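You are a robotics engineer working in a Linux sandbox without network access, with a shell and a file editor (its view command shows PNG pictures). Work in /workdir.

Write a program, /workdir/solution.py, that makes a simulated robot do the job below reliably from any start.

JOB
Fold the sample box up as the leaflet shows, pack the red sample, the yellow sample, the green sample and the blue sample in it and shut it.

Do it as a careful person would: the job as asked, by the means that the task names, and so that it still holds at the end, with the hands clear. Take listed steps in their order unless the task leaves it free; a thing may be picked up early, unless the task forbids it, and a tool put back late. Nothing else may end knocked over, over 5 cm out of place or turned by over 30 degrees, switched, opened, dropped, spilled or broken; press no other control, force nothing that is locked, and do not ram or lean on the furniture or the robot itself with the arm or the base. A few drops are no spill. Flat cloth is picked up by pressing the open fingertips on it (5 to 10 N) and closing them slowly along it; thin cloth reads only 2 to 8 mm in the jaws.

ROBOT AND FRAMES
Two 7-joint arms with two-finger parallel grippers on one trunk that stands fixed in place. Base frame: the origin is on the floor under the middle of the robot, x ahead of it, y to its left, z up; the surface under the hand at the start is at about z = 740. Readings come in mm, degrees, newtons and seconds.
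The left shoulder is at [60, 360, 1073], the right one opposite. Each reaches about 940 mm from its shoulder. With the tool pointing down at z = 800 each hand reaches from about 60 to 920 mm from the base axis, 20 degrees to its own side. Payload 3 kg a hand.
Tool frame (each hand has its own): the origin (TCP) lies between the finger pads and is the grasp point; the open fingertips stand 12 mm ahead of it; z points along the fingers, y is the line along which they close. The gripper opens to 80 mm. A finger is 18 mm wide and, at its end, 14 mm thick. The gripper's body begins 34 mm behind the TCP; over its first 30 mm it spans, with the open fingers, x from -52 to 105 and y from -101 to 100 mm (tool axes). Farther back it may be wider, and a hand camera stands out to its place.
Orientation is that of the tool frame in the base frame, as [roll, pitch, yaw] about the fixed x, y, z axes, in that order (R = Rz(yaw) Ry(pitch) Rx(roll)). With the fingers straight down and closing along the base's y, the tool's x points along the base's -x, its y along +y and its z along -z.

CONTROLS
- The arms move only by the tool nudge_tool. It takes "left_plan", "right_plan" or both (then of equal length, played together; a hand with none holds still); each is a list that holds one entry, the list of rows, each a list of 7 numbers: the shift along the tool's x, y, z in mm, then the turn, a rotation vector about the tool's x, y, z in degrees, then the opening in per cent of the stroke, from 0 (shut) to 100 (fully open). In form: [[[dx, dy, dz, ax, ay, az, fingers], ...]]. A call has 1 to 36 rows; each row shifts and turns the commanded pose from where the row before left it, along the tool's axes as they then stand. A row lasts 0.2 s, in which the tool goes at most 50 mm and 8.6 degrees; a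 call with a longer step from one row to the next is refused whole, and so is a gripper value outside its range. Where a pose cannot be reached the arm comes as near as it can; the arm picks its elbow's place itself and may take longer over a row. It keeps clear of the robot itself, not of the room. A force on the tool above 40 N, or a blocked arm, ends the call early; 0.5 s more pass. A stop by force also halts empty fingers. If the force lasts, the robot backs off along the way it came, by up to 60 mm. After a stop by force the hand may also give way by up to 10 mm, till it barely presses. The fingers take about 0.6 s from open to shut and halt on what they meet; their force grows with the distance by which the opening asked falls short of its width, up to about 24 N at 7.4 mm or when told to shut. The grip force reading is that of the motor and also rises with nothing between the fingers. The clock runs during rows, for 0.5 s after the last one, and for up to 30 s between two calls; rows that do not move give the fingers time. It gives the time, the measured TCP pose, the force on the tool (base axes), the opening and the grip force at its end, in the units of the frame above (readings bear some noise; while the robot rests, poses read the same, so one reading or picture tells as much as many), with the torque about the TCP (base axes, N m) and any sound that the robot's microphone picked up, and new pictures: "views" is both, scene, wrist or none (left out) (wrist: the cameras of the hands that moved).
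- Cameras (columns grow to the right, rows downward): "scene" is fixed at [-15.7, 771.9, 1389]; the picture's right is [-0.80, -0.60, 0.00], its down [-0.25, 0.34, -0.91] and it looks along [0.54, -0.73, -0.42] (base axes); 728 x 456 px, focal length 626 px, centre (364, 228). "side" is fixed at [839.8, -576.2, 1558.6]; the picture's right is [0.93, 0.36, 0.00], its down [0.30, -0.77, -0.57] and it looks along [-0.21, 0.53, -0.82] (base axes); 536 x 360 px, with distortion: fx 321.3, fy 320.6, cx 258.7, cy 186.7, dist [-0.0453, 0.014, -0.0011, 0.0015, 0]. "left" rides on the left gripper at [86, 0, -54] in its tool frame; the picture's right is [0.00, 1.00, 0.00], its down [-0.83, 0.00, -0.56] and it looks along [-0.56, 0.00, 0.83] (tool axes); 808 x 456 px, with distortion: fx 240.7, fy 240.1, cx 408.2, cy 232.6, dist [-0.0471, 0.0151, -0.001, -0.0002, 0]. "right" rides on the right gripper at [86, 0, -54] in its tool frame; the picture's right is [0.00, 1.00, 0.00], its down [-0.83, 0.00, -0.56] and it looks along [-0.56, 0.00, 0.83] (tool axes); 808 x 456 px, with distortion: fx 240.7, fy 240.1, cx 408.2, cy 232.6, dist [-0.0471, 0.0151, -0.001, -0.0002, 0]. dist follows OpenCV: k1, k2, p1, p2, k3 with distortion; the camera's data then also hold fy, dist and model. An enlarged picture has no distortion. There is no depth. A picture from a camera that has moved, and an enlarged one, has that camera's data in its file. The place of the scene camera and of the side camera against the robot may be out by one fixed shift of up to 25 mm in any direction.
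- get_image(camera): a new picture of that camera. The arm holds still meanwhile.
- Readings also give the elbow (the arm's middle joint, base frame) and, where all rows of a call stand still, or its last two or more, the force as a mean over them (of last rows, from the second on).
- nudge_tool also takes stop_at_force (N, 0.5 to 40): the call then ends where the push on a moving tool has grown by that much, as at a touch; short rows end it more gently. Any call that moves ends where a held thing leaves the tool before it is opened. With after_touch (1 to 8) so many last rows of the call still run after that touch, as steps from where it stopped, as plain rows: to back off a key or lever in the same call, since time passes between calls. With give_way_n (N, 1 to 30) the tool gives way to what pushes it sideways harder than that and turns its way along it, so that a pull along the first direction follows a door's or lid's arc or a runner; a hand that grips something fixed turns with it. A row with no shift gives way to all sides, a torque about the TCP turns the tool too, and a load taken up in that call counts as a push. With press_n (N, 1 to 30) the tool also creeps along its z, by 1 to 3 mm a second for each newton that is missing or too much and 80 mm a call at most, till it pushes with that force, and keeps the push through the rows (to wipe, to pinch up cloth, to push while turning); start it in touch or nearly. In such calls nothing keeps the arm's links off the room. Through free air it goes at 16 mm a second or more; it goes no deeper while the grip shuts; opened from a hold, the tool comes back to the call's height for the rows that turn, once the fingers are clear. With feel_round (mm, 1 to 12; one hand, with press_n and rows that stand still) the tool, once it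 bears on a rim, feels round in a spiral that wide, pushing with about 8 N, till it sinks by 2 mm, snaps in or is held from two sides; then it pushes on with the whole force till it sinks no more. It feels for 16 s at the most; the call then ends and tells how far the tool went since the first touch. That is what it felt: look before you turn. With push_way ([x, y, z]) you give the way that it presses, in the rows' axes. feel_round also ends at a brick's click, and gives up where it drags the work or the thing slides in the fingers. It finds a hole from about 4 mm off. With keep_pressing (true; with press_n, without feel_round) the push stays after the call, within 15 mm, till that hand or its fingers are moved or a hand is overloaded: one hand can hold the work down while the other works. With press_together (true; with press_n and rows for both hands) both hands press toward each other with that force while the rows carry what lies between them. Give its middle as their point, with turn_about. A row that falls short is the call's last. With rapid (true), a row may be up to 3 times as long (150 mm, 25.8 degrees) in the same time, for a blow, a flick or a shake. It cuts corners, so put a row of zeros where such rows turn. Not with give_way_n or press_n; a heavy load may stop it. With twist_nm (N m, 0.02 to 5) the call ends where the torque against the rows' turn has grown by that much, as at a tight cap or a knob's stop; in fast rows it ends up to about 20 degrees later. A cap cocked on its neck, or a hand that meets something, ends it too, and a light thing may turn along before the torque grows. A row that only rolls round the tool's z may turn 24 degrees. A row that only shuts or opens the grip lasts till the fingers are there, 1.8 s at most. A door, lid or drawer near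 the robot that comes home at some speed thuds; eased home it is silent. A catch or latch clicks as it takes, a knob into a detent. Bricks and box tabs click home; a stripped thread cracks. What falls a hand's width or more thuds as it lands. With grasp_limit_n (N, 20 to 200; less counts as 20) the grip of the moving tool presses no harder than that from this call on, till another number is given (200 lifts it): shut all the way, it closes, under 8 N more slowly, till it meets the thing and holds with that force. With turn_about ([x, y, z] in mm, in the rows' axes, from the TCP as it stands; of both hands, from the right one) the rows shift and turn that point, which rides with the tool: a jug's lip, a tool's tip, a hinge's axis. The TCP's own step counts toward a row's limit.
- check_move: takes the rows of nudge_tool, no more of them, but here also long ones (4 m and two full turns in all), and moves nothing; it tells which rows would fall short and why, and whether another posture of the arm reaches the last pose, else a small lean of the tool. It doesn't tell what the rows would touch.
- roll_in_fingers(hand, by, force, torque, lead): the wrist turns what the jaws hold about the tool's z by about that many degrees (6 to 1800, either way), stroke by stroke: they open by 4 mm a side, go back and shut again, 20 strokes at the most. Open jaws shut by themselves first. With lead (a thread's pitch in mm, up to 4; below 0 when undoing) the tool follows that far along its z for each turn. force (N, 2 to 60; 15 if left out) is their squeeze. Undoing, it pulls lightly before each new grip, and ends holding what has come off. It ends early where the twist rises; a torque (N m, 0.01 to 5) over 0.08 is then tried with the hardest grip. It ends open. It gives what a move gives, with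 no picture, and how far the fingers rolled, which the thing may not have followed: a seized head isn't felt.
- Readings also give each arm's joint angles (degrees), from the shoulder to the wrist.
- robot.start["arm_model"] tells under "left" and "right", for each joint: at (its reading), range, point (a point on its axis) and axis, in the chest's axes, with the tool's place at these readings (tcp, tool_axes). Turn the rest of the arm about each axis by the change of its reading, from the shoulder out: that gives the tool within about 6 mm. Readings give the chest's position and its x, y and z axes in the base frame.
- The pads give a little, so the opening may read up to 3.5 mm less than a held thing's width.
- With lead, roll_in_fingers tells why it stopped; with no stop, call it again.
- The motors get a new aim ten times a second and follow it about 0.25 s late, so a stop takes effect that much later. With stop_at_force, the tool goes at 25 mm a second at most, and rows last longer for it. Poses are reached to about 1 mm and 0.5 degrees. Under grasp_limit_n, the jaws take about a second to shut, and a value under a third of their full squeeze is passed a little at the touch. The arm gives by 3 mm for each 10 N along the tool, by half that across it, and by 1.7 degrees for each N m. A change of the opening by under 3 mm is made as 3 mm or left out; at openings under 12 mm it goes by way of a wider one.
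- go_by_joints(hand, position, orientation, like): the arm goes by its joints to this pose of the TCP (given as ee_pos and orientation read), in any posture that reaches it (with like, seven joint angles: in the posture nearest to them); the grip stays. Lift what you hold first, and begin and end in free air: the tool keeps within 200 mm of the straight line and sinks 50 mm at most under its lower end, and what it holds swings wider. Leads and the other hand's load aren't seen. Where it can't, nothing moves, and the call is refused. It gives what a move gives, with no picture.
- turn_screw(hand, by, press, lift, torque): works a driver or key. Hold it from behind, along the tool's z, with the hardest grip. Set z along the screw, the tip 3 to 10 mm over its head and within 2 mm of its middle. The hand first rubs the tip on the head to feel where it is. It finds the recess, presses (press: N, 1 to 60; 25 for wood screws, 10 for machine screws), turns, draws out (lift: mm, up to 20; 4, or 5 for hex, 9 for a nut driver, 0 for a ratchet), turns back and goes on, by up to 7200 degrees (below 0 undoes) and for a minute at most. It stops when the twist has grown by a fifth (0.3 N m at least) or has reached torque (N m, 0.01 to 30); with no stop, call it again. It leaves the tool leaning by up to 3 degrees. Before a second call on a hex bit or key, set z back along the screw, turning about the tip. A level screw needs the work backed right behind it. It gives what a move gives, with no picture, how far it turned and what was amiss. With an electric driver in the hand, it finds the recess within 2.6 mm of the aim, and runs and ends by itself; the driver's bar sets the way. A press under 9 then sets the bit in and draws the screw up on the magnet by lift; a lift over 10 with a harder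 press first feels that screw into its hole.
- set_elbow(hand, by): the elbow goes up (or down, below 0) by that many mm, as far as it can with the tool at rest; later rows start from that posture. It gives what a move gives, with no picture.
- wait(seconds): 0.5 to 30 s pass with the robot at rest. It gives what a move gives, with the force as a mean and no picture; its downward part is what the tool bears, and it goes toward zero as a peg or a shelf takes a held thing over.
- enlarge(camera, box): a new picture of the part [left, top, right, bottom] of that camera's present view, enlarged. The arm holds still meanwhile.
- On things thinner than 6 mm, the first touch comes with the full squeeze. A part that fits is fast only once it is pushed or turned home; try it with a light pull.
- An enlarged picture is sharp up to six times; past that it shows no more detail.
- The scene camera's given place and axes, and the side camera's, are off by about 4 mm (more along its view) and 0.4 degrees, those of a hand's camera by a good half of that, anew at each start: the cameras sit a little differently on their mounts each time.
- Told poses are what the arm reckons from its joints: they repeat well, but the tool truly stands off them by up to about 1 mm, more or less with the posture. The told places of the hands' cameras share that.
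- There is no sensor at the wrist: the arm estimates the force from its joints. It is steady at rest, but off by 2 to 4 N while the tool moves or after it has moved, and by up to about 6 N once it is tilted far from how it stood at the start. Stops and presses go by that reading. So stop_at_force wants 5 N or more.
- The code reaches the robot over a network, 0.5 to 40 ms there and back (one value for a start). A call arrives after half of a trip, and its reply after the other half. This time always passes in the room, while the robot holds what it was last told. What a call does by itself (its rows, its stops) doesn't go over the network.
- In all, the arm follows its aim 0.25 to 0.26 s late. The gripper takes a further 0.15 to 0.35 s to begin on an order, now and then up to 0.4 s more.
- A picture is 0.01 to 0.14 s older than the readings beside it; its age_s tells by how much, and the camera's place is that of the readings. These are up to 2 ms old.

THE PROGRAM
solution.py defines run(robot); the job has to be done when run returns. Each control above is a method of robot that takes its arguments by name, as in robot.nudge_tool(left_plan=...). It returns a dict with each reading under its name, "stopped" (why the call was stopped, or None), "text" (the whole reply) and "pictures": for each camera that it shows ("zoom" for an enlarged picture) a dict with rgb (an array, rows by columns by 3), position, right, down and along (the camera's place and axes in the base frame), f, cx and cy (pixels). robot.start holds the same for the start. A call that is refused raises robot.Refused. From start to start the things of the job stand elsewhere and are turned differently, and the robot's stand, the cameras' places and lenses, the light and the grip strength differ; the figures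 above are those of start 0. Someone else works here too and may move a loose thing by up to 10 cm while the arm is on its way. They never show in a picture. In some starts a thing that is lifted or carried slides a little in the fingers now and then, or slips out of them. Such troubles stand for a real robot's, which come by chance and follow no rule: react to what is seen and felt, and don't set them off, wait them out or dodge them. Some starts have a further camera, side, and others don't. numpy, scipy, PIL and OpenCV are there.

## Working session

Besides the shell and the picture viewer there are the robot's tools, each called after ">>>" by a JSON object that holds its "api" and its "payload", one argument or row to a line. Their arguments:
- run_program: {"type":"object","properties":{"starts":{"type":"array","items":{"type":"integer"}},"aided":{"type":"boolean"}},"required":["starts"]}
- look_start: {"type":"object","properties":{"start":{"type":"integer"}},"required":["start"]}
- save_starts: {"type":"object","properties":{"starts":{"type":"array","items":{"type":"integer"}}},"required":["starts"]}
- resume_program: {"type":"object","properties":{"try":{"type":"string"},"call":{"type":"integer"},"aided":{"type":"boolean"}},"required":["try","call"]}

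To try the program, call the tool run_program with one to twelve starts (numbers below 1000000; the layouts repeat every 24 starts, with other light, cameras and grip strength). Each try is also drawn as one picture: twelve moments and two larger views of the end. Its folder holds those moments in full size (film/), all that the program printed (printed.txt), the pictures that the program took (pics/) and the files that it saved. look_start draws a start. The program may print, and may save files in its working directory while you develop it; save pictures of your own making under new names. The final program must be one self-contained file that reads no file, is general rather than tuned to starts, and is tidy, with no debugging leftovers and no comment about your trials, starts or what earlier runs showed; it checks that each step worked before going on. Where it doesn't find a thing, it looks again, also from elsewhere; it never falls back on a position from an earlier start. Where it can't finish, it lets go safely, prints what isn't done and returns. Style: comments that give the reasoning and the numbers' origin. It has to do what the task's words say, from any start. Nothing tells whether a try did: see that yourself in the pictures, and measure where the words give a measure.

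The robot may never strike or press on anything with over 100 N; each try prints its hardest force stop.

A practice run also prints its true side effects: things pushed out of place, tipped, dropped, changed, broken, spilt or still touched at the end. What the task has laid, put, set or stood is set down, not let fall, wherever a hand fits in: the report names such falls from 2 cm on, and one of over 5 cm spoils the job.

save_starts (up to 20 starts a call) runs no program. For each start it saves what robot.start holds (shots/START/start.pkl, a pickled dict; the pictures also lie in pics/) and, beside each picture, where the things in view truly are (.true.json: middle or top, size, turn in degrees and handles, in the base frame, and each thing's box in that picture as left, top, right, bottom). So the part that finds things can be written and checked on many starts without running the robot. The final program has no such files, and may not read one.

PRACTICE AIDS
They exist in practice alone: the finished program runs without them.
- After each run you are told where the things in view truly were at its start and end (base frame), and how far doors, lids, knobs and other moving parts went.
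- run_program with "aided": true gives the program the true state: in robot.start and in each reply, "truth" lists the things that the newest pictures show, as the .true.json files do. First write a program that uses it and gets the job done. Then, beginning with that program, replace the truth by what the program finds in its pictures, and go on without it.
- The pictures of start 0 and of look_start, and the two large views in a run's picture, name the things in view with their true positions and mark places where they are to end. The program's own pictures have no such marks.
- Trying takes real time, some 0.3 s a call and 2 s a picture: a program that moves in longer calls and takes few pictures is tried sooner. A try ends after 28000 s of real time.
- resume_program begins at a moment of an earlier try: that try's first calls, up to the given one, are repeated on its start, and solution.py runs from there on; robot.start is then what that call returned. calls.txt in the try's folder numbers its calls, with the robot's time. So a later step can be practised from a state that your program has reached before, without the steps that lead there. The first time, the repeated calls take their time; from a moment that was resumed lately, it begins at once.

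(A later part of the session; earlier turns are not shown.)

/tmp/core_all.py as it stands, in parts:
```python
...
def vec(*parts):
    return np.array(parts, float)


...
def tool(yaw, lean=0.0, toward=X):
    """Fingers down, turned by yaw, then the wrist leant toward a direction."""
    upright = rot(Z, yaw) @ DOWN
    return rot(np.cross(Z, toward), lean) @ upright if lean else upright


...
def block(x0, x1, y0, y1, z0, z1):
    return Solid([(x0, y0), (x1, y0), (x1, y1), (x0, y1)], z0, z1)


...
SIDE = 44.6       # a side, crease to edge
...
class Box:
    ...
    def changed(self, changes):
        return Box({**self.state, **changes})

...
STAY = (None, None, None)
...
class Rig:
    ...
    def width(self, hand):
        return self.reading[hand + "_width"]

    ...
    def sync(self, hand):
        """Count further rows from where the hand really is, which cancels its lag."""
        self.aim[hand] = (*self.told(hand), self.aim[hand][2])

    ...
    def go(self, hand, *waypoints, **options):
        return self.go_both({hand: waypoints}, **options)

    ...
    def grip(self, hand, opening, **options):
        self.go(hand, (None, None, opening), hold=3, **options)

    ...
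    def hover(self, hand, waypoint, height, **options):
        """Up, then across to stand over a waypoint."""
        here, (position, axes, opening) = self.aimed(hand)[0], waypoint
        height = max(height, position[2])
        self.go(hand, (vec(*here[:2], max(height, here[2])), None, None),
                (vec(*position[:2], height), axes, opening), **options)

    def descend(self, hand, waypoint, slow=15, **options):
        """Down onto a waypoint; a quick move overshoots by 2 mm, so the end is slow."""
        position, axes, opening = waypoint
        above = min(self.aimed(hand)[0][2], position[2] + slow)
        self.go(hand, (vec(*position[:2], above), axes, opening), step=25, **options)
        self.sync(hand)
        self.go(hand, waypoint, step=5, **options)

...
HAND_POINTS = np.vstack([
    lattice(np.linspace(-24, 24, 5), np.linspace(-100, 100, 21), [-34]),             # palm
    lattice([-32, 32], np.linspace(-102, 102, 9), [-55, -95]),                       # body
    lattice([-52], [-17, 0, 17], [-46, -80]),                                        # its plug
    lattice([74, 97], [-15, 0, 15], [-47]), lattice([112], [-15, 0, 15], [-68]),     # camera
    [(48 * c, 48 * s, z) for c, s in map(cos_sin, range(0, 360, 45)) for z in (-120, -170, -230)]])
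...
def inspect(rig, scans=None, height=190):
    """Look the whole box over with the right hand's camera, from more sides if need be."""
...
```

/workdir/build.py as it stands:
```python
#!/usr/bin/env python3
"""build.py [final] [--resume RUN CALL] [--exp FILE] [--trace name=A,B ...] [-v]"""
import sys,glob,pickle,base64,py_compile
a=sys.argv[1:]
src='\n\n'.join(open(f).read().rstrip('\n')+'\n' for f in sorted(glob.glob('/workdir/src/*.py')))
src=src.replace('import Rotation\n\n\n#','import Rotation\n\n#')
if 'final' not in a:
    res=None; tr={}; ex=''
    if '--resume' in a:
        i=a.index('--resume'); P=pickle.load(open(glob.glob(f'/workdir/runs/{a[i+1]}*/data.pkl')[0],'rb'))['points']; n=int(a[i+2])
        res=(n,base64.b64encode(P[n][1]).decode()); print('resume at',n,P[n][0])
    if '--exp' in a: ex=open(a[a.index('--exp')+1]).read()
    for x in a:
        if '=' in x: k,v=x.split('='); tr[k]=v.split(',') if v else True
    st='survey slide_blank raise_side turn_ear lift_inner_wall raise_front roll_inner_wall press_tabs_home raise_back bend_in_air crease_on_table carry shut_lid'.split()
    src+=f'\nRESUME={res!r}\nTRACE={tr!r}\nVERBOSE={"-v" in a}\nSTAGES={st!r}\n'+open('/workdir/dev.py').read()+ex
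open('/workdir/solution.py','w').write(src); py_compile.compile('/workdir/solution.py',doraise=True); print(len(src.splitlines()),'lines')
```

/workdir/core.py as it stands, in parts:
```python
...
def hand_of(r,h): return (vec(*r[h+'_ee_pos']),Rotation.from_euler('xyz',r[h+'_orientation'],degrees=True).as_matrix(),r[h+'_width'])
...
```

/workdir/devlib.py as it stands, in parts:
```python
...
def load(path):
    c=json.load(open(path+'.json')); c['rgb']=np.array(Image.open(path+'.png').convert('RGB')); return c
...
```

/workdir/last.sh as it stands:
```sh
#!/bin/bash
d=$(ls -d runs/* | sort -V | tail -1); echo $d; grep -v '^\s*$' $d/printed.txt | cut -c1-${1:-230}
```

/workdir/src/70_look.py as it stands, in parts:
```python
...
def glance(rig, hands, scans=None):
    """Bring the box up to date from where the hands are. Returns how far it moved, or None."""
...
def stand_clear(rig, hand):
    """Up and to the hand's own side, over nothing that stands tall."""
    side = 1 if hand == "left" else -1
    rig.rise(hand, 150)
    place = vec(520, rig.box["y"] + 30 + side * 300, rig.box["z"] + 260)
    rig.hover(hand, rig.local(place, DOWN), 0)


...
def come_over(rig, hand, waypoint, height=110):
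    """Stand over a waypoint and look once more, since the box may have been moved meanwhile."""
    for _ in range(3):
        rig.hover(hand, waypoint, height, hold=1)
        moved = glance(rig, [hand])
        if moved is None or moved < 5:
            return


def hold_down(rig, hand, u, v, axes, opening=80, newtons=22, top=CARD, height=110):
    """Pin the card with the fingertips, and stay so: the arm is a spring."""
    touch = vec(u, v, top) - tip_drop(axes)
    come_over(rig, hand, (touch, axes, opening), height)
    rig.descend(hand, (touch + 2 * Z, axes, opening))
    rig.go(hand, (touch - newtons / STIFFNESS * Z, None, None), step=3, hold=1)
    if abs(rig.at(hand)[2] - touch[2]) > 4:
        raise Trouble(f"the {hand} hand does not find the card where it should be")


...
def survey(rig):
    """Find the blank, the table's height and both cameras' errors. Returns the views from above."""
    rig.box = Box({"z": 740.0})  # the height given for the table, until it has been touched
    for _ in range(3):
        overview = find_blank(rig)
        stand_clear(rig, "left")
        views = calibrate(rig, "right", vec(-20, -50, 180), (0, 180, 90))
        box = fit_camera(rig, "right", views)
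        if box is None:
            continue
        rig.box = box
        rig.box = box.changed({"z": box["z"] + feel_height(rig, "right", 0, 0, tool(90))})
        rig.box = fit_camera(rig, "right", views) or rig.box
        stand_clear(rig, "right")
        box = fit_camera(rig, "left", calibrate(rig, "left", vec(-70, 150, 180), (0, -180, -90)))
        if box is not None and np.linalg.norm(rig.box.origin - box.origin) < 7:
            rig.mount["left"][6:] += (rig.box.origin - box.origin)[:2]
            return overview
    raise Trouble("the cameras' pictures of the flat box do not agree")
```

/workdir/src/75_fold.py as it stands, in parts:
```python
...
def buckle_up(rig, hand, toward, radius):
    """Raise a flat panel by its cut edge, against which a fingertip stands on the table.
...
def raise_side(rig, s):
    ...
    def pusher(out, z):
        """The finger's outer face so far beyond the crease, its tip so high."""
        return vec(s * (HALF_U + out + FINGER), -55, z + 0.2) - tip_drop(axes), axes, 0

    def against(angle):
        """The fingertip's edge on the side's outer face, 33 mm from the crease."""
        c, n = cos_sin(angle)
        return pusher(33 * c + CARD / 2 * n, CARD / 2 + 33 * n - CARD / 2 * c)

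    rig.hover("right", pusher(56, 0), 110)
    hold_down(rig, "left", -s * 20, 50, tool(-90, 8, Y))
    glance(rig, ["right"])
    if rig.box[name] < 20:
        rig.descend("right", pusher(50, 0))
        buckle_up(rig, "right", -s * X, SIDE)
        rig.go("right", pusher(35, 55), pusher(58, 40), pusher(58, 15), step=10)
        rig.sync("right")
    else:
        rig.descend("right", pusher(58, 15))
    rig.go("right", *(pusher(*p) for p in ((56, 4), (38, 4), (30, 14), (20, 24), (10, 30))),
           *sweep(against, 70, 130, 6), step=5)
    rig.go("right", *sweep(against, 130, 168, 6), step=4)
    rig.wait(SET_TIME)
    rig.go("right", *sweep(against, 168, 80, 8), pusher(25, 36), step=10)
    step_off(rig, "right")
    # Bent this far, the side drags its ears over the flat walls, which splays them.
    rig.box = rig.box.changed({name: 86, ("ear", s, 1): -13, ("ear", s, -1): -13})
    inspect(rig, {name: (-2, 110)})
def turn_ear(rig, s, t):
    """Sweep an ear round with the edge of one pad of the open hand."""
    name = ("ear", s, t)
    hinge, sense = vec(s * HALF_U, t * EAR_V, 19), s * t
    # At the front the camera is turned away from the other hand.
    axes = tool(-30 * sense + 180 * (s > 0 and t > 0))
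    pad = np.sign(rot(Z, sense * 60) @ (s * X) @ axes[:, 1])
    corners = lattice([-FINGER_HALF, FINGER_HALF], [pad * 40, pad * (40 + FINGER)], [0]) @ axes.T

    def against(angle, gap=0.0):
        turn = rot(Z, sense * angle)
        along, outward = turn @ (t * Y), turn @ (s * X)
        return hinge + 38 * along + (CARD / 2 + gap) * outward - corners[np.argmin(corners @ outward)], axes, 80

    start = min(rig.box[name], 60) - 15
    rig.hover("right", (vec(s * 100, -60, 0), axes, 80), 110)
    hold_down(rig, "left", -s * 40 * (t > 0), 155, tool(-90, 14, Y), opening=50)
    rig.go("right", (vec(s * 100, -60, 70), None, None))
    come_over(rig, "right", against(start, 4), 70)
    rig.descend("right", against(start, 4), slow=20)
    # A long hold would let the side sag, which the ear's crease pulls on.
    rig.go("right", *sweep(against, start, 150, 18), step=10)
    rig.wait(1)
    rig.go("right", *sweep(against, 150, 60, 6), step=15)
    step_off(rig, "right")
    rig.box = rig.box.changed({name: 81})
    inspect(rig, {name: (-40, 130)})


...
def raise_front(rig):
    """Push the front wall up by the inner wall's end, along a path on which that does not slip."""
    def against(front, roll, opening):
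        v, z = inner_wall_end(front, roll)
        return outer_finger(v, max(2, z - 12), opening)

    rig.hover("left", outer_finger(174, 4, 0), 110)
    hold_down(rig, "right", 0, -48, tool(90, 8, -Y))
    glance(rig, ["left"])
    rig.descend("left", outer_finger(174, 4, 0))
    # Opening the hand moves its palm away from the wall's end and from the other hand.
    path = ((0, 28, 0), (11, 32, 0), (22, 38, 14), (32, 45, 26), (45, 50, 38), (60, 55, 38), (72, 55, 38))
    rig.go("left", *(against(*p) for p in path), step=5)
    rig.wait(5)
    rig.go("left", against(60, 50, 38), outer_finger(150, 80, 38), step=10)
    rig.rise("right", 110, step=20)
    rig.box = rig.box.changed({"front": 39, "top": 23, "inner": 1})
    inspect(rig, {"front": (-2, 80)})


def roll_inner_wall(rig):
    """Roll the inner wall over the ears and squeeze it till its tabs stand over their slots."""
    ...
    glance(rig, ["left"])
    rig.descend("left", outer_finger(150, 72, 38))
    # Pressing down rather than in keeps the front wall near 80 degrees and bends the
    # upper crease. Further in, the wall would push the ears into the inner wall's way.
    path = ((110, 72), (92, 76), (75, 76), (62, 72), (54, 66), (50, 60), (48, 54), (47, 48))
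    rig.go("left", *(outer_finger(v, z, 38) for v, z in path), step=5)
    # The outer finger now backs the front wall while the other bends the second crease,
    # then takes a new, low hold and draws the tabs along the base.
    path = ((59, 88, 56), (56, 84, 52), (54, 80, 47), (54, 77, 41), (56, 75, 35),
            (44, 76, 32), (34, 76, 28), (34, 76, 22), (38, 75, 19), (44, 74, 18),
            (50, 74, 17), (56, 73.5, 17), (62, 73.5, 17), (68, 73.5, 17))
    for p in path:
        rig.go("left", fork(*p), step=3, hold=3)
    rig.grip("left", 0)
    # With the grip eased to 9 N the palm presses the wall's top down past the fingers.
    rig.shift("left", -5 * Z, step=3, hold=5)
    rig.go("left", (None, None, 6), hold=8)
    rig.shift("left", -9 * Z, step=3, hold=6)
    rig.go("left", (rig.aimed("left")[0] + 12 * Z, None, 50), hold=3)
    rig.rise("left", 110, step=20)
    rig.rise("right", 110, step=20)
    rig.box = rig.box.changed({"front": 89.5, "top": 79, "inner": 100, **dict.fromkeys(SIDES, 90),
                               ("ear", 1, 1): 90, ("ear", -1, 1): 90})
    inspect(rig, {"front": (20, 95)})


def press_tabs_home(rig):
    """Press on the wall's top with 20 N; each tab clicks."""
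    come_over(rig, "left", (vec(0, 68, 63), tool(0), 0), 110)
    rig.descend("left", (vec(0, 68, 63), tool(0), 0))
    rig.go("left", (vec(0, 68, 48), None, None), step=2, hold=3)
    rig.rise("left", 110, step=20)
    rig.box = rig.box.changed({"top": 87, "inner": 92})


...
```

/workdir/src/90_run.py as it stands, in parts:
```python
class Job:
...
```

```bash
cd /workdir; head -3 runs/065_start0/calls.txt; sed -n '266,267p' runs/065_start0/calls.txt; tail -1 runs/065_start0/calls.txt; python3 - <<'E'
s=open('src/75_fold.py').read()
s=s.replace('''    path = ((59, 88, 56), (56, 84, 52), (54, 80, 47), (54, 77, 41), (56, 75, 35),
            (44, 76, 32),''','''    path = ((54, 88, 58), (47, 84, 55), (45, 80, 50), (46, 77, 44), (49, 75, 38), (53, 75, 33),
            (44, 76, 32),''')
open('src/75_fold.py','w').write(s)
E
cat > /tmp/e1.py <<'E'
def experiment(robot):
    job=Job(robot); rig=job.rig
    roll_inner_wall(rig); press_tabs_home(rig); inspect(rig); print(rig.clicks)
E
./build.py --exp /tmp/e1.py --resume 065 266 press_tabs_home=FW,WT,IW roll_inner_wall=FW,WT,IW,FFE,FS
```

```text
1 1.4 s nudge_tool
2 1.4 s get_image
3 1.5 s get_image
266 512.6 s get_image
267 516.6 s nudge_tool
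320 608.1 s nudge_tool
resume at 266 roll_inner_wall
1643 lines
```

>>> {"api": "resume_program", "payload": {
  "try": "065_start0",
  "call": 266,
  "aided": true
}}

```text
start 0: the program ran to its end; ended at 594 s after 46 calls; force stops 1, the hardest at 44 N; side effects: none; picture: runs/066_start0/film.png
truly, at the start (base frame, mm): sample box middle [660.0, -165.0, 741.0], turned 176.0 degrees; red sample middle [561.0, 61.0, 755.0], turned 115.0 degrees; sample box inside top [660.0, -167.0, 743.0], turned 176.0 degrees; yellow sample middle [805.0, 85.0, 755.0], turned 39.0 degrees; green sample middle [733.0, 71.0, 755.0], turned -105.0 degrees; blue sample middle [659.0, 139.0, 755.0], turned -146.0 degrees; sample box back wall middle [653.0, -260.0, 741.0], turned to -0.0 degrees (shut 90.0, open 0.0); sample box right back ear middle [540.0, -251.0, 741.0], turned to 0.0 degrees (shut 90.0, open 0.0); sample box lid middle [647.0, -348.0, 741.0], turned to 0.0 degrees (shut 90.0, open 0.0); sample box right lid wing middle [543.0, -344.0, 741.0], turned to 0.0 degrees (shut 90.0, open 0.0); sample box right side middle [546.0, -158.0, 741.0], turned to 0.0 degrees (shut 90.0, open 0.0); sample box left back ear middle [767.0, -267.0, 741.0], turned to 0.0 degrees (shut 90.0, open 0.0); sample box lid flap middle [641.0, -433.0, 741.0], turned to 0.0 degrees (shut 90.0, open 0.0); sample box left lid wing middle [751.0, -358.0, 741.0], turned to 0.0 degrees (shut 90.0, open 0.0); sample box left side middle [774.0, -173.0, 741.0], turned to 0.0 degrees (shut 90.0, open 0.0); sample box front wall middle [667.0, -71.0, 741.0], turned to -0.0 degrees (shut 90.0, open 0.0)
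truly, at the end (base frame, mm): sample box middle [616.0, -169.0, 742.0], turned -176.0 degrees; red sample middle [561.0, 61.0, 755.0], turned 115.0 degrees; sample box inside top [617.0, -171.0, 743.0], turned -176.0 degrees; yellow sample middle [805.0, 85.0, 755.0], turned 39.0 degrees; green sample middle [733.0, 71.0, 755.0], turned -105.0 degrees; blue sample middle [659.0, 139.0, 755.0], turned -146.0 degrees; sample box wall top middle [611.0, -101.0, 788.0], turned to 70.6 degrees (shut 90.0, open 0.0); sample box inner wall middle [612.0, -106.0, 767.0], turned to 104.8 degrees (shut 90.0, open 0.0); sample box front wall middle [611.0, -98.0, 764.0], turned to 89.4 degrees (shut 90.0, open 0.0); sample box left front ear middle [674.0, -96.0, 764.0], turned to 89.6 degrees (shut 90.0, open 0.0); sample box right front ear middle [548.0, -106.0, 765.0], turned to 89.5 degrees (shut 90.0, open 0.0); sample box left side middle [708.0, -162.0, 764.0], turned to 89.3 degrees (shut 90.0, open 0.0); sample box right side middle [525.0, -176.0, 764.0], turned to 88.3 degrees (shut 90.0, open 0.0); sample box right back ear middle [555.0, -246.0, 765.0], turned to 81.3 degrees (shut 90.0, open 0.0); sample box left back ear middle [688.0, -236.0, 764.0], turned to 81.4 degrees (shut 90.0, open 0.0); sample box back wall middle [624.0, -263.0, 742.0], turned to -0.1 degrees (shut 90.0, open 0.0)
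truly, parts that move: sample box back wall turns from 90 (shut) to 0 (open) degrees: -0 at the start, -1.2 to 1.3 on the way, -0.1 at the end; sample box right back ear turns from 90 (shut) to 0 (open) degrees: 0 at the start, -20 to 150.3 on the way, 81.3 at the end; sample box lid turns from 90 (shut) to 0 (open) degrees: 0 at the start, 0 to 0.9 on the way, 0.6 at the end; sample box right lid wing turns from 90 (shut) to 0 (open) degrees: 0 at the start, 0 to 0.1 on the way, 0.1 at the end; sample box right side turns from 90 (shut) to 0 (open) degrees: 0 at the start, -0.8 to 143.2 on the way, 88.3 at the end; sample box left back ear turns from 90 (shut) to 0 (open) degrees: 0 at the start, -33 to 150.1 on the way, 81.4 at the end; sample box lid flap turns from 90 (shut) to 0 (open) degrees: 0 at the start, 0 to 0 on the way, 0 at the end; sample box left lid wing turns from 90 (shut) to 0 (open) degrees: 0 at the start, 0 to 0.1 on the way, 0.1 at the end
```

```bash
cd /workdir; ./last.sh 150 | grep -v look1 | sed -n '9,50p'
```

```text
  #275 l(-0,182,83) F(1,1,-0) w38 FFE80 FW38 WT32 IW1 |616,-170,1 y4 t0
  #276 l(-0,78,62) F(-1,1,3) w38 FFE89 FW78 WT87 IW12 |616,-170,0 y4 t0
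  #277 l(-0,70,60) F(-1,4,3) w34 FFE94 FW84 WT88 IW8 |616,-170,0 y4 t0
  #278 l(-0,66,58) F(-2,5,6) w36 FFE101 FW91 WT88 IW8 |616,-170,0 y4 t0
  #279 l(1,63,56) F(-1,6,10) w36 FS90 FFE101 FW91 WT89 IW11 |616,-170,0 y4 t0
  #280 l(1,60,53) F(-2,5,15) w30 FS90 FFE90 FW89 WT94 IW14 |616,-170,0 y4 t0
  #281 l(1,60,49) F(-1,5,19) w28 FS90 FFE90 FW90 WT91 IW29 |616,-170,0 y4 t0
  #282 l(0,63,38) F(2,-1,8) w23 FS90 FFE90 FW90 WT98 IW49 |616,-170,0 y4 t0
  #283 l(-1,59,33) F(0,-1,2) w32 FFE90 FW89 WT97 IW43 |616,-170,1 y4 t0
  #284 l(-1,55,28) F(-0,-1,0) w42 FFE90 FW88 WT94 IW38 |616,-170,1 y4 t0
  #285 l(-1,55,22) F(2,-1,1) w42 FFE90 FW88 WT94 IW39 |616,-170,1 y4 t0
  #286 l(-1,56,19) F(1,-3,0) w38 FFE90 FW88 WT94 IW44 |616,-170,1 y4 t0
  #287 l(-1,59,18) F(1,-3,0) w31 FFE90 FW88 WT96 IW53 |616,-170,2 y4 t1
  #288 l(0,62,17) F(2,0,-0) w25 FFE90 FW89 WT96 IW63 |617,-170,2 y4 t1
  #289 l(-1,63,18) F(3,-2,-0) w22 FFE90 FW88 WT87 IW75 |616,-170,2 y4 t1
  #290 l(-1,66,17) F(1,-2,-1) w17 FFE90 FW89 WT76 IW93 |616,-170,2 y4 t1
  #291 l(-1,68,16) F(4,-6,-2) w16 FFE90 FW89 WT74 IW97 |616,-169,1 y4 t0
  #292 l(-1,68,16) F(3,-5,-2) w15 FFE90 FW89 WT73 IW100 |616,-169,1 y4 t0
  #293 l(-1,69,16) F(-0,1,5) w14 FFE90 FW89 WT72 IW101 |616,-169,1 y4 t0
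  #294 l(-1,69,16) F(3,1,-1) w13 FFE90 FW89 WT71 IW103 |616,-169,1 y4 t0
  #295 l(-1,69,16) F(-7,7,23) w12 FFE90 FW90 WT70 IW105 |616,-169,1 y4 t0
  #296 l(-1,70,16) F(-0,2,0) w50 FFE90 FW90 WT70 IW106 |616,-169,1 y4 t0
  #297 l(-0,71,110) F(-0,1,-2) w50 FFE90 FW90 WT70 IW105 |616,-169,1 y4 t0
  #298 r(-0,-124,110) F(0,-0,-2) w80 FS90 FFE90 FW89 WT70 IW105 |616,-169,1 y4 t0
  #299 l(0,71,150) F(0,1,-2) w50 FFE90 FW89 WT70 IW105 |616,-169,1 y4 t0
  #300 l(-72,335,259) F(-1,1,-1) w50 FS90 WT70 |616,-169,1 y4 t0
  #301 r(-21,-50,190) F(-1,-1,-1) w80 FS90 FFE90 FW89 WT70 IW105 |616,-169,1 y4 t0
  #303 r(-21,-50,190) F(0,-0,-2) w80 FS90 FFE90 FW89 WT70 IW105 |616,-169,1 y4 t0
#304 look2 ok 435/452 1s d(-1.2,1.3,0.1) FW91/89 WT79/70 IW100/105
>> #304 press_tabs_home t=580 real=149
  #305 l(0,69,110) F(1,1,-2) w0 FW89 WT70 IW105 |616,-169,1 y4 t0
  #307 l(-0,68,78) F(1,1,0) w0 FW89 WT70 IW105 |616,-169,1 y4 t0
  #308 l(-0,68,63) F(1,1,-0) w0 FW89 WT70 IW105 |616,-169,1 y4 t0
  #309 l(1,66,62) F(-5,7,25) w0 FW91 WT70 IW106 |617,-170,0 y4 t0
  #310 l(-0,68,110) F(-1,1,0) w0 FW89 WT71 IW105 |616,-169,1 y4 t0
   hand gap 7 at 305
  #312 TXT ['left hand out of reach, approached as far as the arm can: row 2 (row 2: the arm would meet the other arm; short by 8.0 mm and 0.0 degrees
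~~~~~~~^^^^^^^^^^^^^
  File "solution.py", line 1160, in stand_clear
    rig.hover(hand, rig.local(place, DOWN), 0)
    ~~~~~~~~~^^^^^^^^^^^^^^^^^^^^^^^^^^^^^^^^^
  File "solution.py", line 893, in hover
```

```bash
cd /workdir; python3 - <<'E'
import sys; sys.path.insert(0,'/workdir')
from core import *
C=pickle.load(open('runs/065_start0/data.pkl','rb'))['extra']['calls']
B=[block(-22,22,-100,100,-100,-34),block(-32,32,-102,102,-100,-55),block(-52,-28,-17,17,-80,-46),block(74,112,-15,15,-80,-47),block(-48,48,-48,48,-260,-100)]
for n,name,r,g in C:
    if n in (192,193,194,195,196,197,215,216,217,218,219,220,256,257,258) :
        a,b=hand_of(r,'left'),hand_of(r,'right'); out=[]
        for p,q in((a,b),(b,a)):
            pts=(HAND_POINTS@p[1].T+p[0]-q[0])@q[1]
            d=np.array([(pts@x.normals.T-x.offsets).max(1) for x in B]); i,j=np.unravel_index(d.argmin(),d.shape)
            out.append((round(d.min()),int(i),HAND_POINTS[j].round().tolist()))
        print(n,name,r['left_ft_force'],r['right_ft_force'],out)
E
```

```text
192 nudge_tool [-7.0, 2.6, 20.4] [1.3, -1.5, -0.3] [(23, 4, [-32.0, -102.0, -95.0]), (29, 1, [-52.0, 17.0, -46.0])]
193 nudge_tool [-6.4, 2.7, 19.7] [-2.3, -1.2, -0.8] [(24, 4, [-32.0, -102.0, -95.0]), (26, 1, [-52.0, 17.0, -46.0])]
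194 nudge_tool [-6.3, 2.9, 19.7] [0.5, -0.1, 0.9] [(27, 1, [-24.0, -90.0, -34.0]), (32, 1, [-32.0, 102.0, -55.0])]
195 wait [-6.1, 2.4, 19.5] [0.4, -0.1, 0.9] [(27, 1, [-24.0, -90.0, -34.0]), (31, 1, [-32.0, 102.0, -55.0])]
196 nudge_tool [-6.0, 2.3, 19.5] [-1.4, -0.6, -2.1] [(-3, 1, [-32.0, -102.0, -55.0]), (5, 1, [-32.0, 76.0, -55.0])]
197 nudge_tool [-5.9, 2.2, 19.1] [0.5, 0.3, -1.6] [(3, 1, [-32.0, -102.0, -95.0]), (7, 1, [-24.0, 80.0, -34.0])]
215 nudge_tool [-6.3, 4.5, 21.2] [0.2, -0.2, -1.0] [(27, 4, [-32.0, 102.0, -95.0]), (30, 1, [-32.0, -51.0, -55.0])]
216 nudge_tool [-5.8, 4.6, 20.6] [1.0, -1.1, -0.7] [(26, 4, [-32.0, 102.0, -95.0]), (29, 1, [-32.0, -51.0, -55.0])]
217 nudge_tool [-6.2, 4.9, 21.5] [-1.5, 0.3, -2.1] [(27, 1, [-24.0, 90.0, -34.0]), (31, 1, [-32.0, -102.0, -55.0])]
218 wait [-5.9, 4.6, 21.0] [-1.7, 0.0, -2.0] [(27, 1, [-24.0, 90.0, -34.0]), (30, 1, [-32.0, -102.0, -55.0])]
219 nudge_tool [-5.8, 4.5, 21.3] [-0.2, -1.7, -2.0] [(-4, 1, [-32.0, 102.0, -55.0]), (4, 1, [-32.0, -76.0, -55.0])]
220 nudge_tool [-5.3, 4.4, 20.4] [1.4, 0.3, -1.1] [(3, 1, [-32.0, 102.0, -95.0]), (4, 1, [-32.0, -102.0, -55.0])]
256 nudge_tool [-0.2, 0.6, -0.4] [-6.1, -1.9, 20.9] [(78, 2, [24.0, -100.0, -34.0]), (80, 1, [-52.0, 17.0, -46.0])]
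257 nudge_tool [1.2, 4.0, 0.7] [-4.9, -2.5, 20.9] [(-3, 4, [32.0, -102.0, -55.0]), (-1, 1, [-48.0, 0.0, -120.0])]
258 wait [1.1, 3.6, 0.5] [-4.3, -2.7, 20.6] [(-3, 4, [32.0, -102.0, -55.0]), (-1, 1, [-48.0, 0.0, -120.0])]
```

```bash
cd /workdir; python3 - <<'E'
s=open('src/75_fold.py').read()
s=s.replace('''    rig.grip("left", 0)
    # With''','''    rig.grip("left", 0)
    # The tabs scrape along the base and come in slowly, till the three layers measure 9.3 mm.
    for _ in range(15):
        if rig.width("left") < 9.8:
            break
        rig.go("left", STAY, hold=10)
    # With''')
s=s.replace('''    come_over(rig, "left", (vec(0, 68, 63), tool(0), 0), 110)''','''    stand_clear(rig, "right")
    come_over(rig, "left", (vec(0, 68, 63), tool(0), 0), 110)''')
s=s.replace('hold_down(rig, "right", 0, -48, tool(90, 8, -Y))','hold_down(rig, "right", 0, -58, tool(90, 6, -Y))')
s=s.replace('hold_down(rig, "left", -s * 20, 50, tool(-90, 8, Y))','hold_down(rig, "left", -s * 20, 58, tool(-90, 8, Y))')
s=s.replace('-s * 40 * (t > 0), 155','-s * 48 * (t > 0), 160')
s=s.replace('''    if rig.box[name] < 20:
        rig.descend("right", pusher(50, 0))
        buckle_up(rig, "right", -s * X, SIDE)
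        rig.go("right", pusher(35, 55), pusher(58, 40), pusher(58, 15), step=10)
        rig.sync("right")
    else:
        rig.descend("right", pusher(58, 15))
''','''    for _ in range(3):
        if rig.box[name] > 20:
            break
        # Aimed a little low, the tip stands firmly on the table, or past its edge under the card.
        rig.descend("right", pusher(51, -2.5))
        buckle_up(rig, "right", -s * X, SIDE)
        rig.hover("right", pusher(58, 0), 80, hold=1)
        rig.box = rig.box.changed({name: 30})
        glance(rig, ["right"], {name: (-2, 100)})
    rig.descend("right", pusher(58, 15))
''')
open('src/75_fold.py','w').write(s)
s=open('src/70_look.py').read()
s=s.replace("newtons=22","newtons=25")
open('src/70_look.py','w').write(s)
E
./build.py --exp /tmp/e1.py --resume 065 266 press_tabs_home=FW,WT,IW roll_inner_wall=FW,WT,IW
```

```text
resume at 266 roll_inner_wall
1652 lines
```

>>> {"api": "resume_program", "payload": {
  "try": "065_start0",
  "call": 266,
  "aided": true
}}

```text
start 0: the program ran to its end; ended at 610 s after 54 calls; force stops 0; side effects: none; picture: runs/067_start0/film.png
truly, at the start (base frame, mm): sample box middle [660.0, -165.0, 741.0], turned 176.0 degrees; red sample middle [561.0, 61.0, 755.0], turned 115.0 degrees; sample box inside top [660.0, -167.0, 743.0], turned 176.0 degrees; yellow sample middle [805.0, 85.0, 755.0], turned 39.0 degrees; green sample middle [733.0, 71.0, 755.0], turned -105.0 degrees; blue sample middle [659.0, 139.0, 755.0], turned -146.0 degrees; sample box back wall middle [653.0, -260.0, 741.0], turned to -0.0 degrees (shut 90.0, open 0.0); sample box right back ear middle [540.0, -251.0, 741.0], turned to 0.0 degrees (shut 90.0, open 0.0); sample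 box lid middle [647.0, -348.0, 741.0], turned to 0.0 degrees (shut 90.0, open 0.0); sample box right lid wing middle [543.0, -344.0, 741.0], turned to 0.0 degrees (shut 90.0, open 0.0); sample box right side middle [546.0, -158.0, 741.0], turned to 0.0 degrees (shut 90.0, open 0.0); sample box left back ear middle [767.0, -267.0, 741.0], turned to 0.0 degrees (shut 90.0, open 0.0); sample box lid flap middle [641.0, -433.0, 741.0], turned to 0.0 degrees (shut 90.0, open 0.0); sample box left lid wing middle [751.0, -358.0, 741.0], turned to 0.0 degrees (shut 90.0, open 0.0); sample box left side middle [774.0, -173.0, 741.0], turned to 0.0 degrees (shut 90.0, open 0.0); sample box front wall middle [667.0, -71.0, 741.0], turned to -0.0 degrees (shut 90.0, open 0.0)
truly, at the end (base frame, mm): sample box middle [617.0, -168.0, 742.0], turned -176.0 degrees; red sample middle [561.0, 61.0, 755.0], turned 115.0 degrees; sample box inside top [617.0, -170.0, 743.0], turned -176.0 degrees; yellow sample middle [805.0, 85.0, 755.0], turned 39.0 degrees; green sample middle [733.0, 71.0, 755.0], turned -105.0 degrees; blue sample middle [659.0, 139.0, 755.0], turned -146.0 degrees; sample box right back ear middle [556.0, -245.0, 764.0], turned to 81.3 degrees (shut 90.0, open 0.0); sample box right side middle [525.0, -175.0, 764.0], turned to 89.1 degrees (shut 90.0, open 0.0); sample box wall top middle [612.0, -100.0, 787.0], turned to 87.3 degrees (shut 90.0, open 0.0); sample box left back ear middle [688.0, -235.0, 764.0], turned to 81.4 degrees (shut 90.0, open 0.0); sample box back wall middle [624.0, -262.0, 742.0], turned to -0.0 degrees (shut 90.0, open 0.0); sample box inner wall middle [612.0, -104.0, 765.0], turned to 91.8 degrees (shut 90.0, open 0.0);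 sample box front wall middle [612.0, -97.0, 764.0], turned to 89.3 degrees (shut 90.0, open 0.0); sample box left side middle [708.0, -162.0, 764.0], turned to 89.8 degrees (shut 90.0, open 0.0); sample box right front ear middle [549.0, -105.0, 764.0], turned to 89.6 degrees (shut 90.0, open 0.0); sample box left front ear middle [675.0, -96.0, 764.0], turned to 89.6 degrees (shut 90.0, open 0.0)
truly, parts that move: sample box back wall turns from 90 (shut) to 0 (open) degrees: -0 at the start, -1.9 to 1.5 on the way, -0 at the end; sample box right back ear turns from 90 (shut) to 0 (open) degrees: 0 at the start, 0 to 81.3 on the way, 81.3 at the end; sample box lid turns from 90 (shut) to 0 (open) degrees: 0 at the start, 0 to 1.6 on the way, 0 at the end; sample box right lid wing turns from 90 (shut) to 0 (open) degrees: 0 at the start, 0 to 0.2 on the way, 0.2 at the end; sample box right side turns from 90 (shut) to 0 (open) degrees: 0 at the start, 0 to 90.8 on the way, 89.1 at the end; sample box left back ear turns from 90 (shut) to 0 (open) degrees: 0 at the start, 0 to 81.4 on the way, 81.4 at the end; sample box lid flap turns from 90 (shut) to 0 (open) degrees: 0 at the start, 0 to 0 on the way, 0 at the end; sample box left lid wing turns from 90 (shut) to 0 (open) degrees: 0 at the start, 0 to 0.1 on the way, 0.1 at the end
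```

```bash
cd /workdir; ./last.sh 150 | grep -v look1 | sed -n '10,70p'
```

```text
  #276 l(-0,79,62) F(1,0,3) w38 FW76 WT89 IW11 |616,-170,0 y4 t0
  #277 l(-0,71,60) F(-1,3,2) w34 FW82 WT90 IW8 |616,-170,0 y4 t0
  #278 l(0,66,58) F(-0,2,4) w36 FW91 WT90 IW8 |616,-170,0 y4 t0
  #279 l(1,63,56) F(-2,6,9) w36 FW91 WT90 IW9 |616,-170,0 y4 t0
  #280 l(1,62,55) F(-4,7,17) w29 FW90 WT92 IW12 |616,-170,0 y4 t0
  #281 l(1,60,54) F(-5,5,25) w27 FW90 WT91 IW16 |616,-170,0 y4 t0
  #282 l(-0,63,36) F(1,-3,4) w23 FW90 WT98 IW52 |616,-170,0 y4 t0
  #283 l(-0,60,33) F(-0,-1,2) w32 FW89 WT97 IW44 |616,-170,1 y4 t0
  #284 l(-1,55,28) F(-1,-2,-1) w43 FW88 WT94 IW39 |616,-170,1 y4 t0
  #285 l(-0,56,23) F(-0,-2,-1) w43 FW88 WT94 IW41 |616,-170,1 y4 t0
  #286 l(-1,56,19) F(1,-4,-2) w38 FW88 WT94 IW46 |616,-170,1 y4 t0
  #287 l(-1,58,18) F(2,-6,-3) w32 FW88 WT96 IW52 |616,-170,3 y4 t1
  #288 l(-0,62,17) F(2,-4,-2) w25 FW89 WT96 IW62 |617,-170,2 y4 t1
  #289 l(-0,64,19) F(2,-6,-2) w21 FW88 WT86 IW77 |616,-169,2 y4 t2
  #290 l(-1,66,18) F(2,-6,-2) w17 FW89 WT77 IW92 |616,-169,2 y4 t1
  #291 l(-1,68,17) F(2,-9,-2) w16 FW89 WT74 IW97 |616,-168,2 y4 t0
  #292 l(-1,69,16) F(2,-8,-2) w14 FW89 WT72 IW101 |616,-168,1 y4 t0
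  #293 l(-1,71,16) F(-1,-2,-2) w10 FW90 WT70 IW109 |616,-168,1 y4 t0
  #294 l(-1,71,16) F(0,-2,-2) w9 FW90 WT72 IW109 |616,-168,1 y4 t0
  #295 l(-1,71,16) F(-3,2,5) w9 FW90 WT72 IW109 |616,-168,1 y4 t0
  #296 l(-1,71,16) F(3,-1,-2) w9 FW90 WT72 IW108 |616,-168,1 y4 t0
  #297 l(-0,71,15) F(-8,8,22) w9 FW90 WT79 IW102 |617,-168,1 y4 t0
  #298 l(-0,72,15) F(1,2,1) w49 FW90 WT79 IW100 |617,-168,1 y4 t0
  #299 l(-0,72,110) F(-1,-0,-2) w49 FW90 WT79 IW100 |617,-168,1 y4 t0
  #300 r(-1,-125,109) F(-1,-2,-2) w80 FW90 WT79 IW100 |617,-169,1 y4 t0
  #301 l(0,72,150) F(0,1,-1) w49 FW90 WT79 IW100 |617,-169,1 y4 t0
  #302 l(-71,337,260) F(0,1,-0) w49 WT79 |617,-169,1 y4 t0
  #303 r(-20,-50,190) F(1,-1,-1) w80 FW90 WT79 IW100 |617,-169,1 y4 t0
  #305 r(-20,-50,189) F(0,-0,-1) w80 FW90 WT79 IW100 |617,-169,1 y4 t0
#306 look2 ok 433/452 1s d(-1.7,1.4,0.1) FW91/90
>> #306 press_tabs_home t=586 real=157
  #307 r(-21,-52,189) F(0,-0,-1) w80 FW90 WT79 IW100 |617,-169,1 y4 t0
  #308 r(-115,-263,258) F(-0,-1,-2) w80  |617,-169,1 y4 t0
  #309 l(0,68,110) F(0,1,-2) w0 FW90 WT79 IW100 |617,-169,1 y4 t0
  #311 l(0,69,78) F(2,0,-1) w0 FW90 WT79 IW100 |617,-169,1 y4 t0
  #312 l(0,68,63) F(-0,0,-1) w0 FW90 WT79 IW100 |617,-169,1 y4 t0
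  #313 TXT ['heard: click, click']
  #313 l(1,66,60) F(-6,4,21) w0 FW91 WT87 IW92 |617,-169,0 y4 t0
  #314 l(-0,68,110) F(-1,1,-0) w0 FW89 WT87 IW92 |617,-168,1 y4 t0
#320 look2 ok 433/453 0s d(-1.6,0.6,0.1) 
2
END 320 NS89 FS90 NFE90 FFE90 NBE81 FBE81 FW89 WT87 IW92 |617,-168,1 y4 t0 real=181
```

```bash
cd /workdir; ls; wc -l src/*; cat build.py
```

```text
__pycache__
all.sh
armfk.py
build.py
core.py
dev.py
devlib.py
guard.py
last.sh
lay.py
lib0.py
lib1.py
mk.sh
ortho.py
pics
runs
shots
solution.py
src
start0
steps.py
tools_list.py
v
wrap.txt
    9 src/00_head.py
   84 src/10_geometry.py
  166 src/20_box.py
   91 src/30_camera.py
  147 src/40_fit.py
  115 src/50_samples.py
   79 src/55_table.py
  202 src/60_rig.py
  204 src/65_plan.py
  146 src/70_look.py
  261 src/75_fold.py
    9 src/90_run.py
 1513 total
#!/usr/bin/env python3
"""build.py [final] [--resume RUN CALL] [--exp FILE] [--trace name=A,B ...] [-v]"""
import sys,glob,pickle,base64,py_compile
a=sys.argv[1:]
src='\n\n'.join(open(f).read().rstrip('\n')+'\n' for f in sorted(glob.glob('/workdir/src/*.py')))
src=src.replace('import Rotation\n\n\n#','import Rotation\n\n#')
if 'final' not in a:
    res=None; tr={}; ex=''
    if '--resume' in a:
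        i=a.index('--resume'); P=pickle.load(open(glob.glob(f'/workdir/runs/{a[i+1]}*/data.pkl')[0],'rb'))['points']; n=int(a[i+2])
        res=(n,base64.b64encode(P[n][1]).decode()); print('resume at',n,P[n][0])
    if '--exp' in a: ex=open(a[a.index('--exp')+1]).read()
    for x in a:
        if '=' in x: k,v=x.split('='); tr[k]=v.split(',') if v else True
    st='survey slide_blank raise_side turn_ear lift_inner_wall raise_front roll_inner_wall press_tabs_home raise_back bend_in_air crease_on_table carry shut_lid'.split()
    src+=f'\nRESUME={res!r}\nTRACE={tr!r}\nVERBOSE={"-v" in a}\nSTAGES={st!r}\n'+open('/workdir/dev.py').read()+ex
open('/workdir/solution.py','w').write(src); py_compile.compile('/workdir/solution.py',doraise=True); print(len(src.splitlines()),'lines')
```

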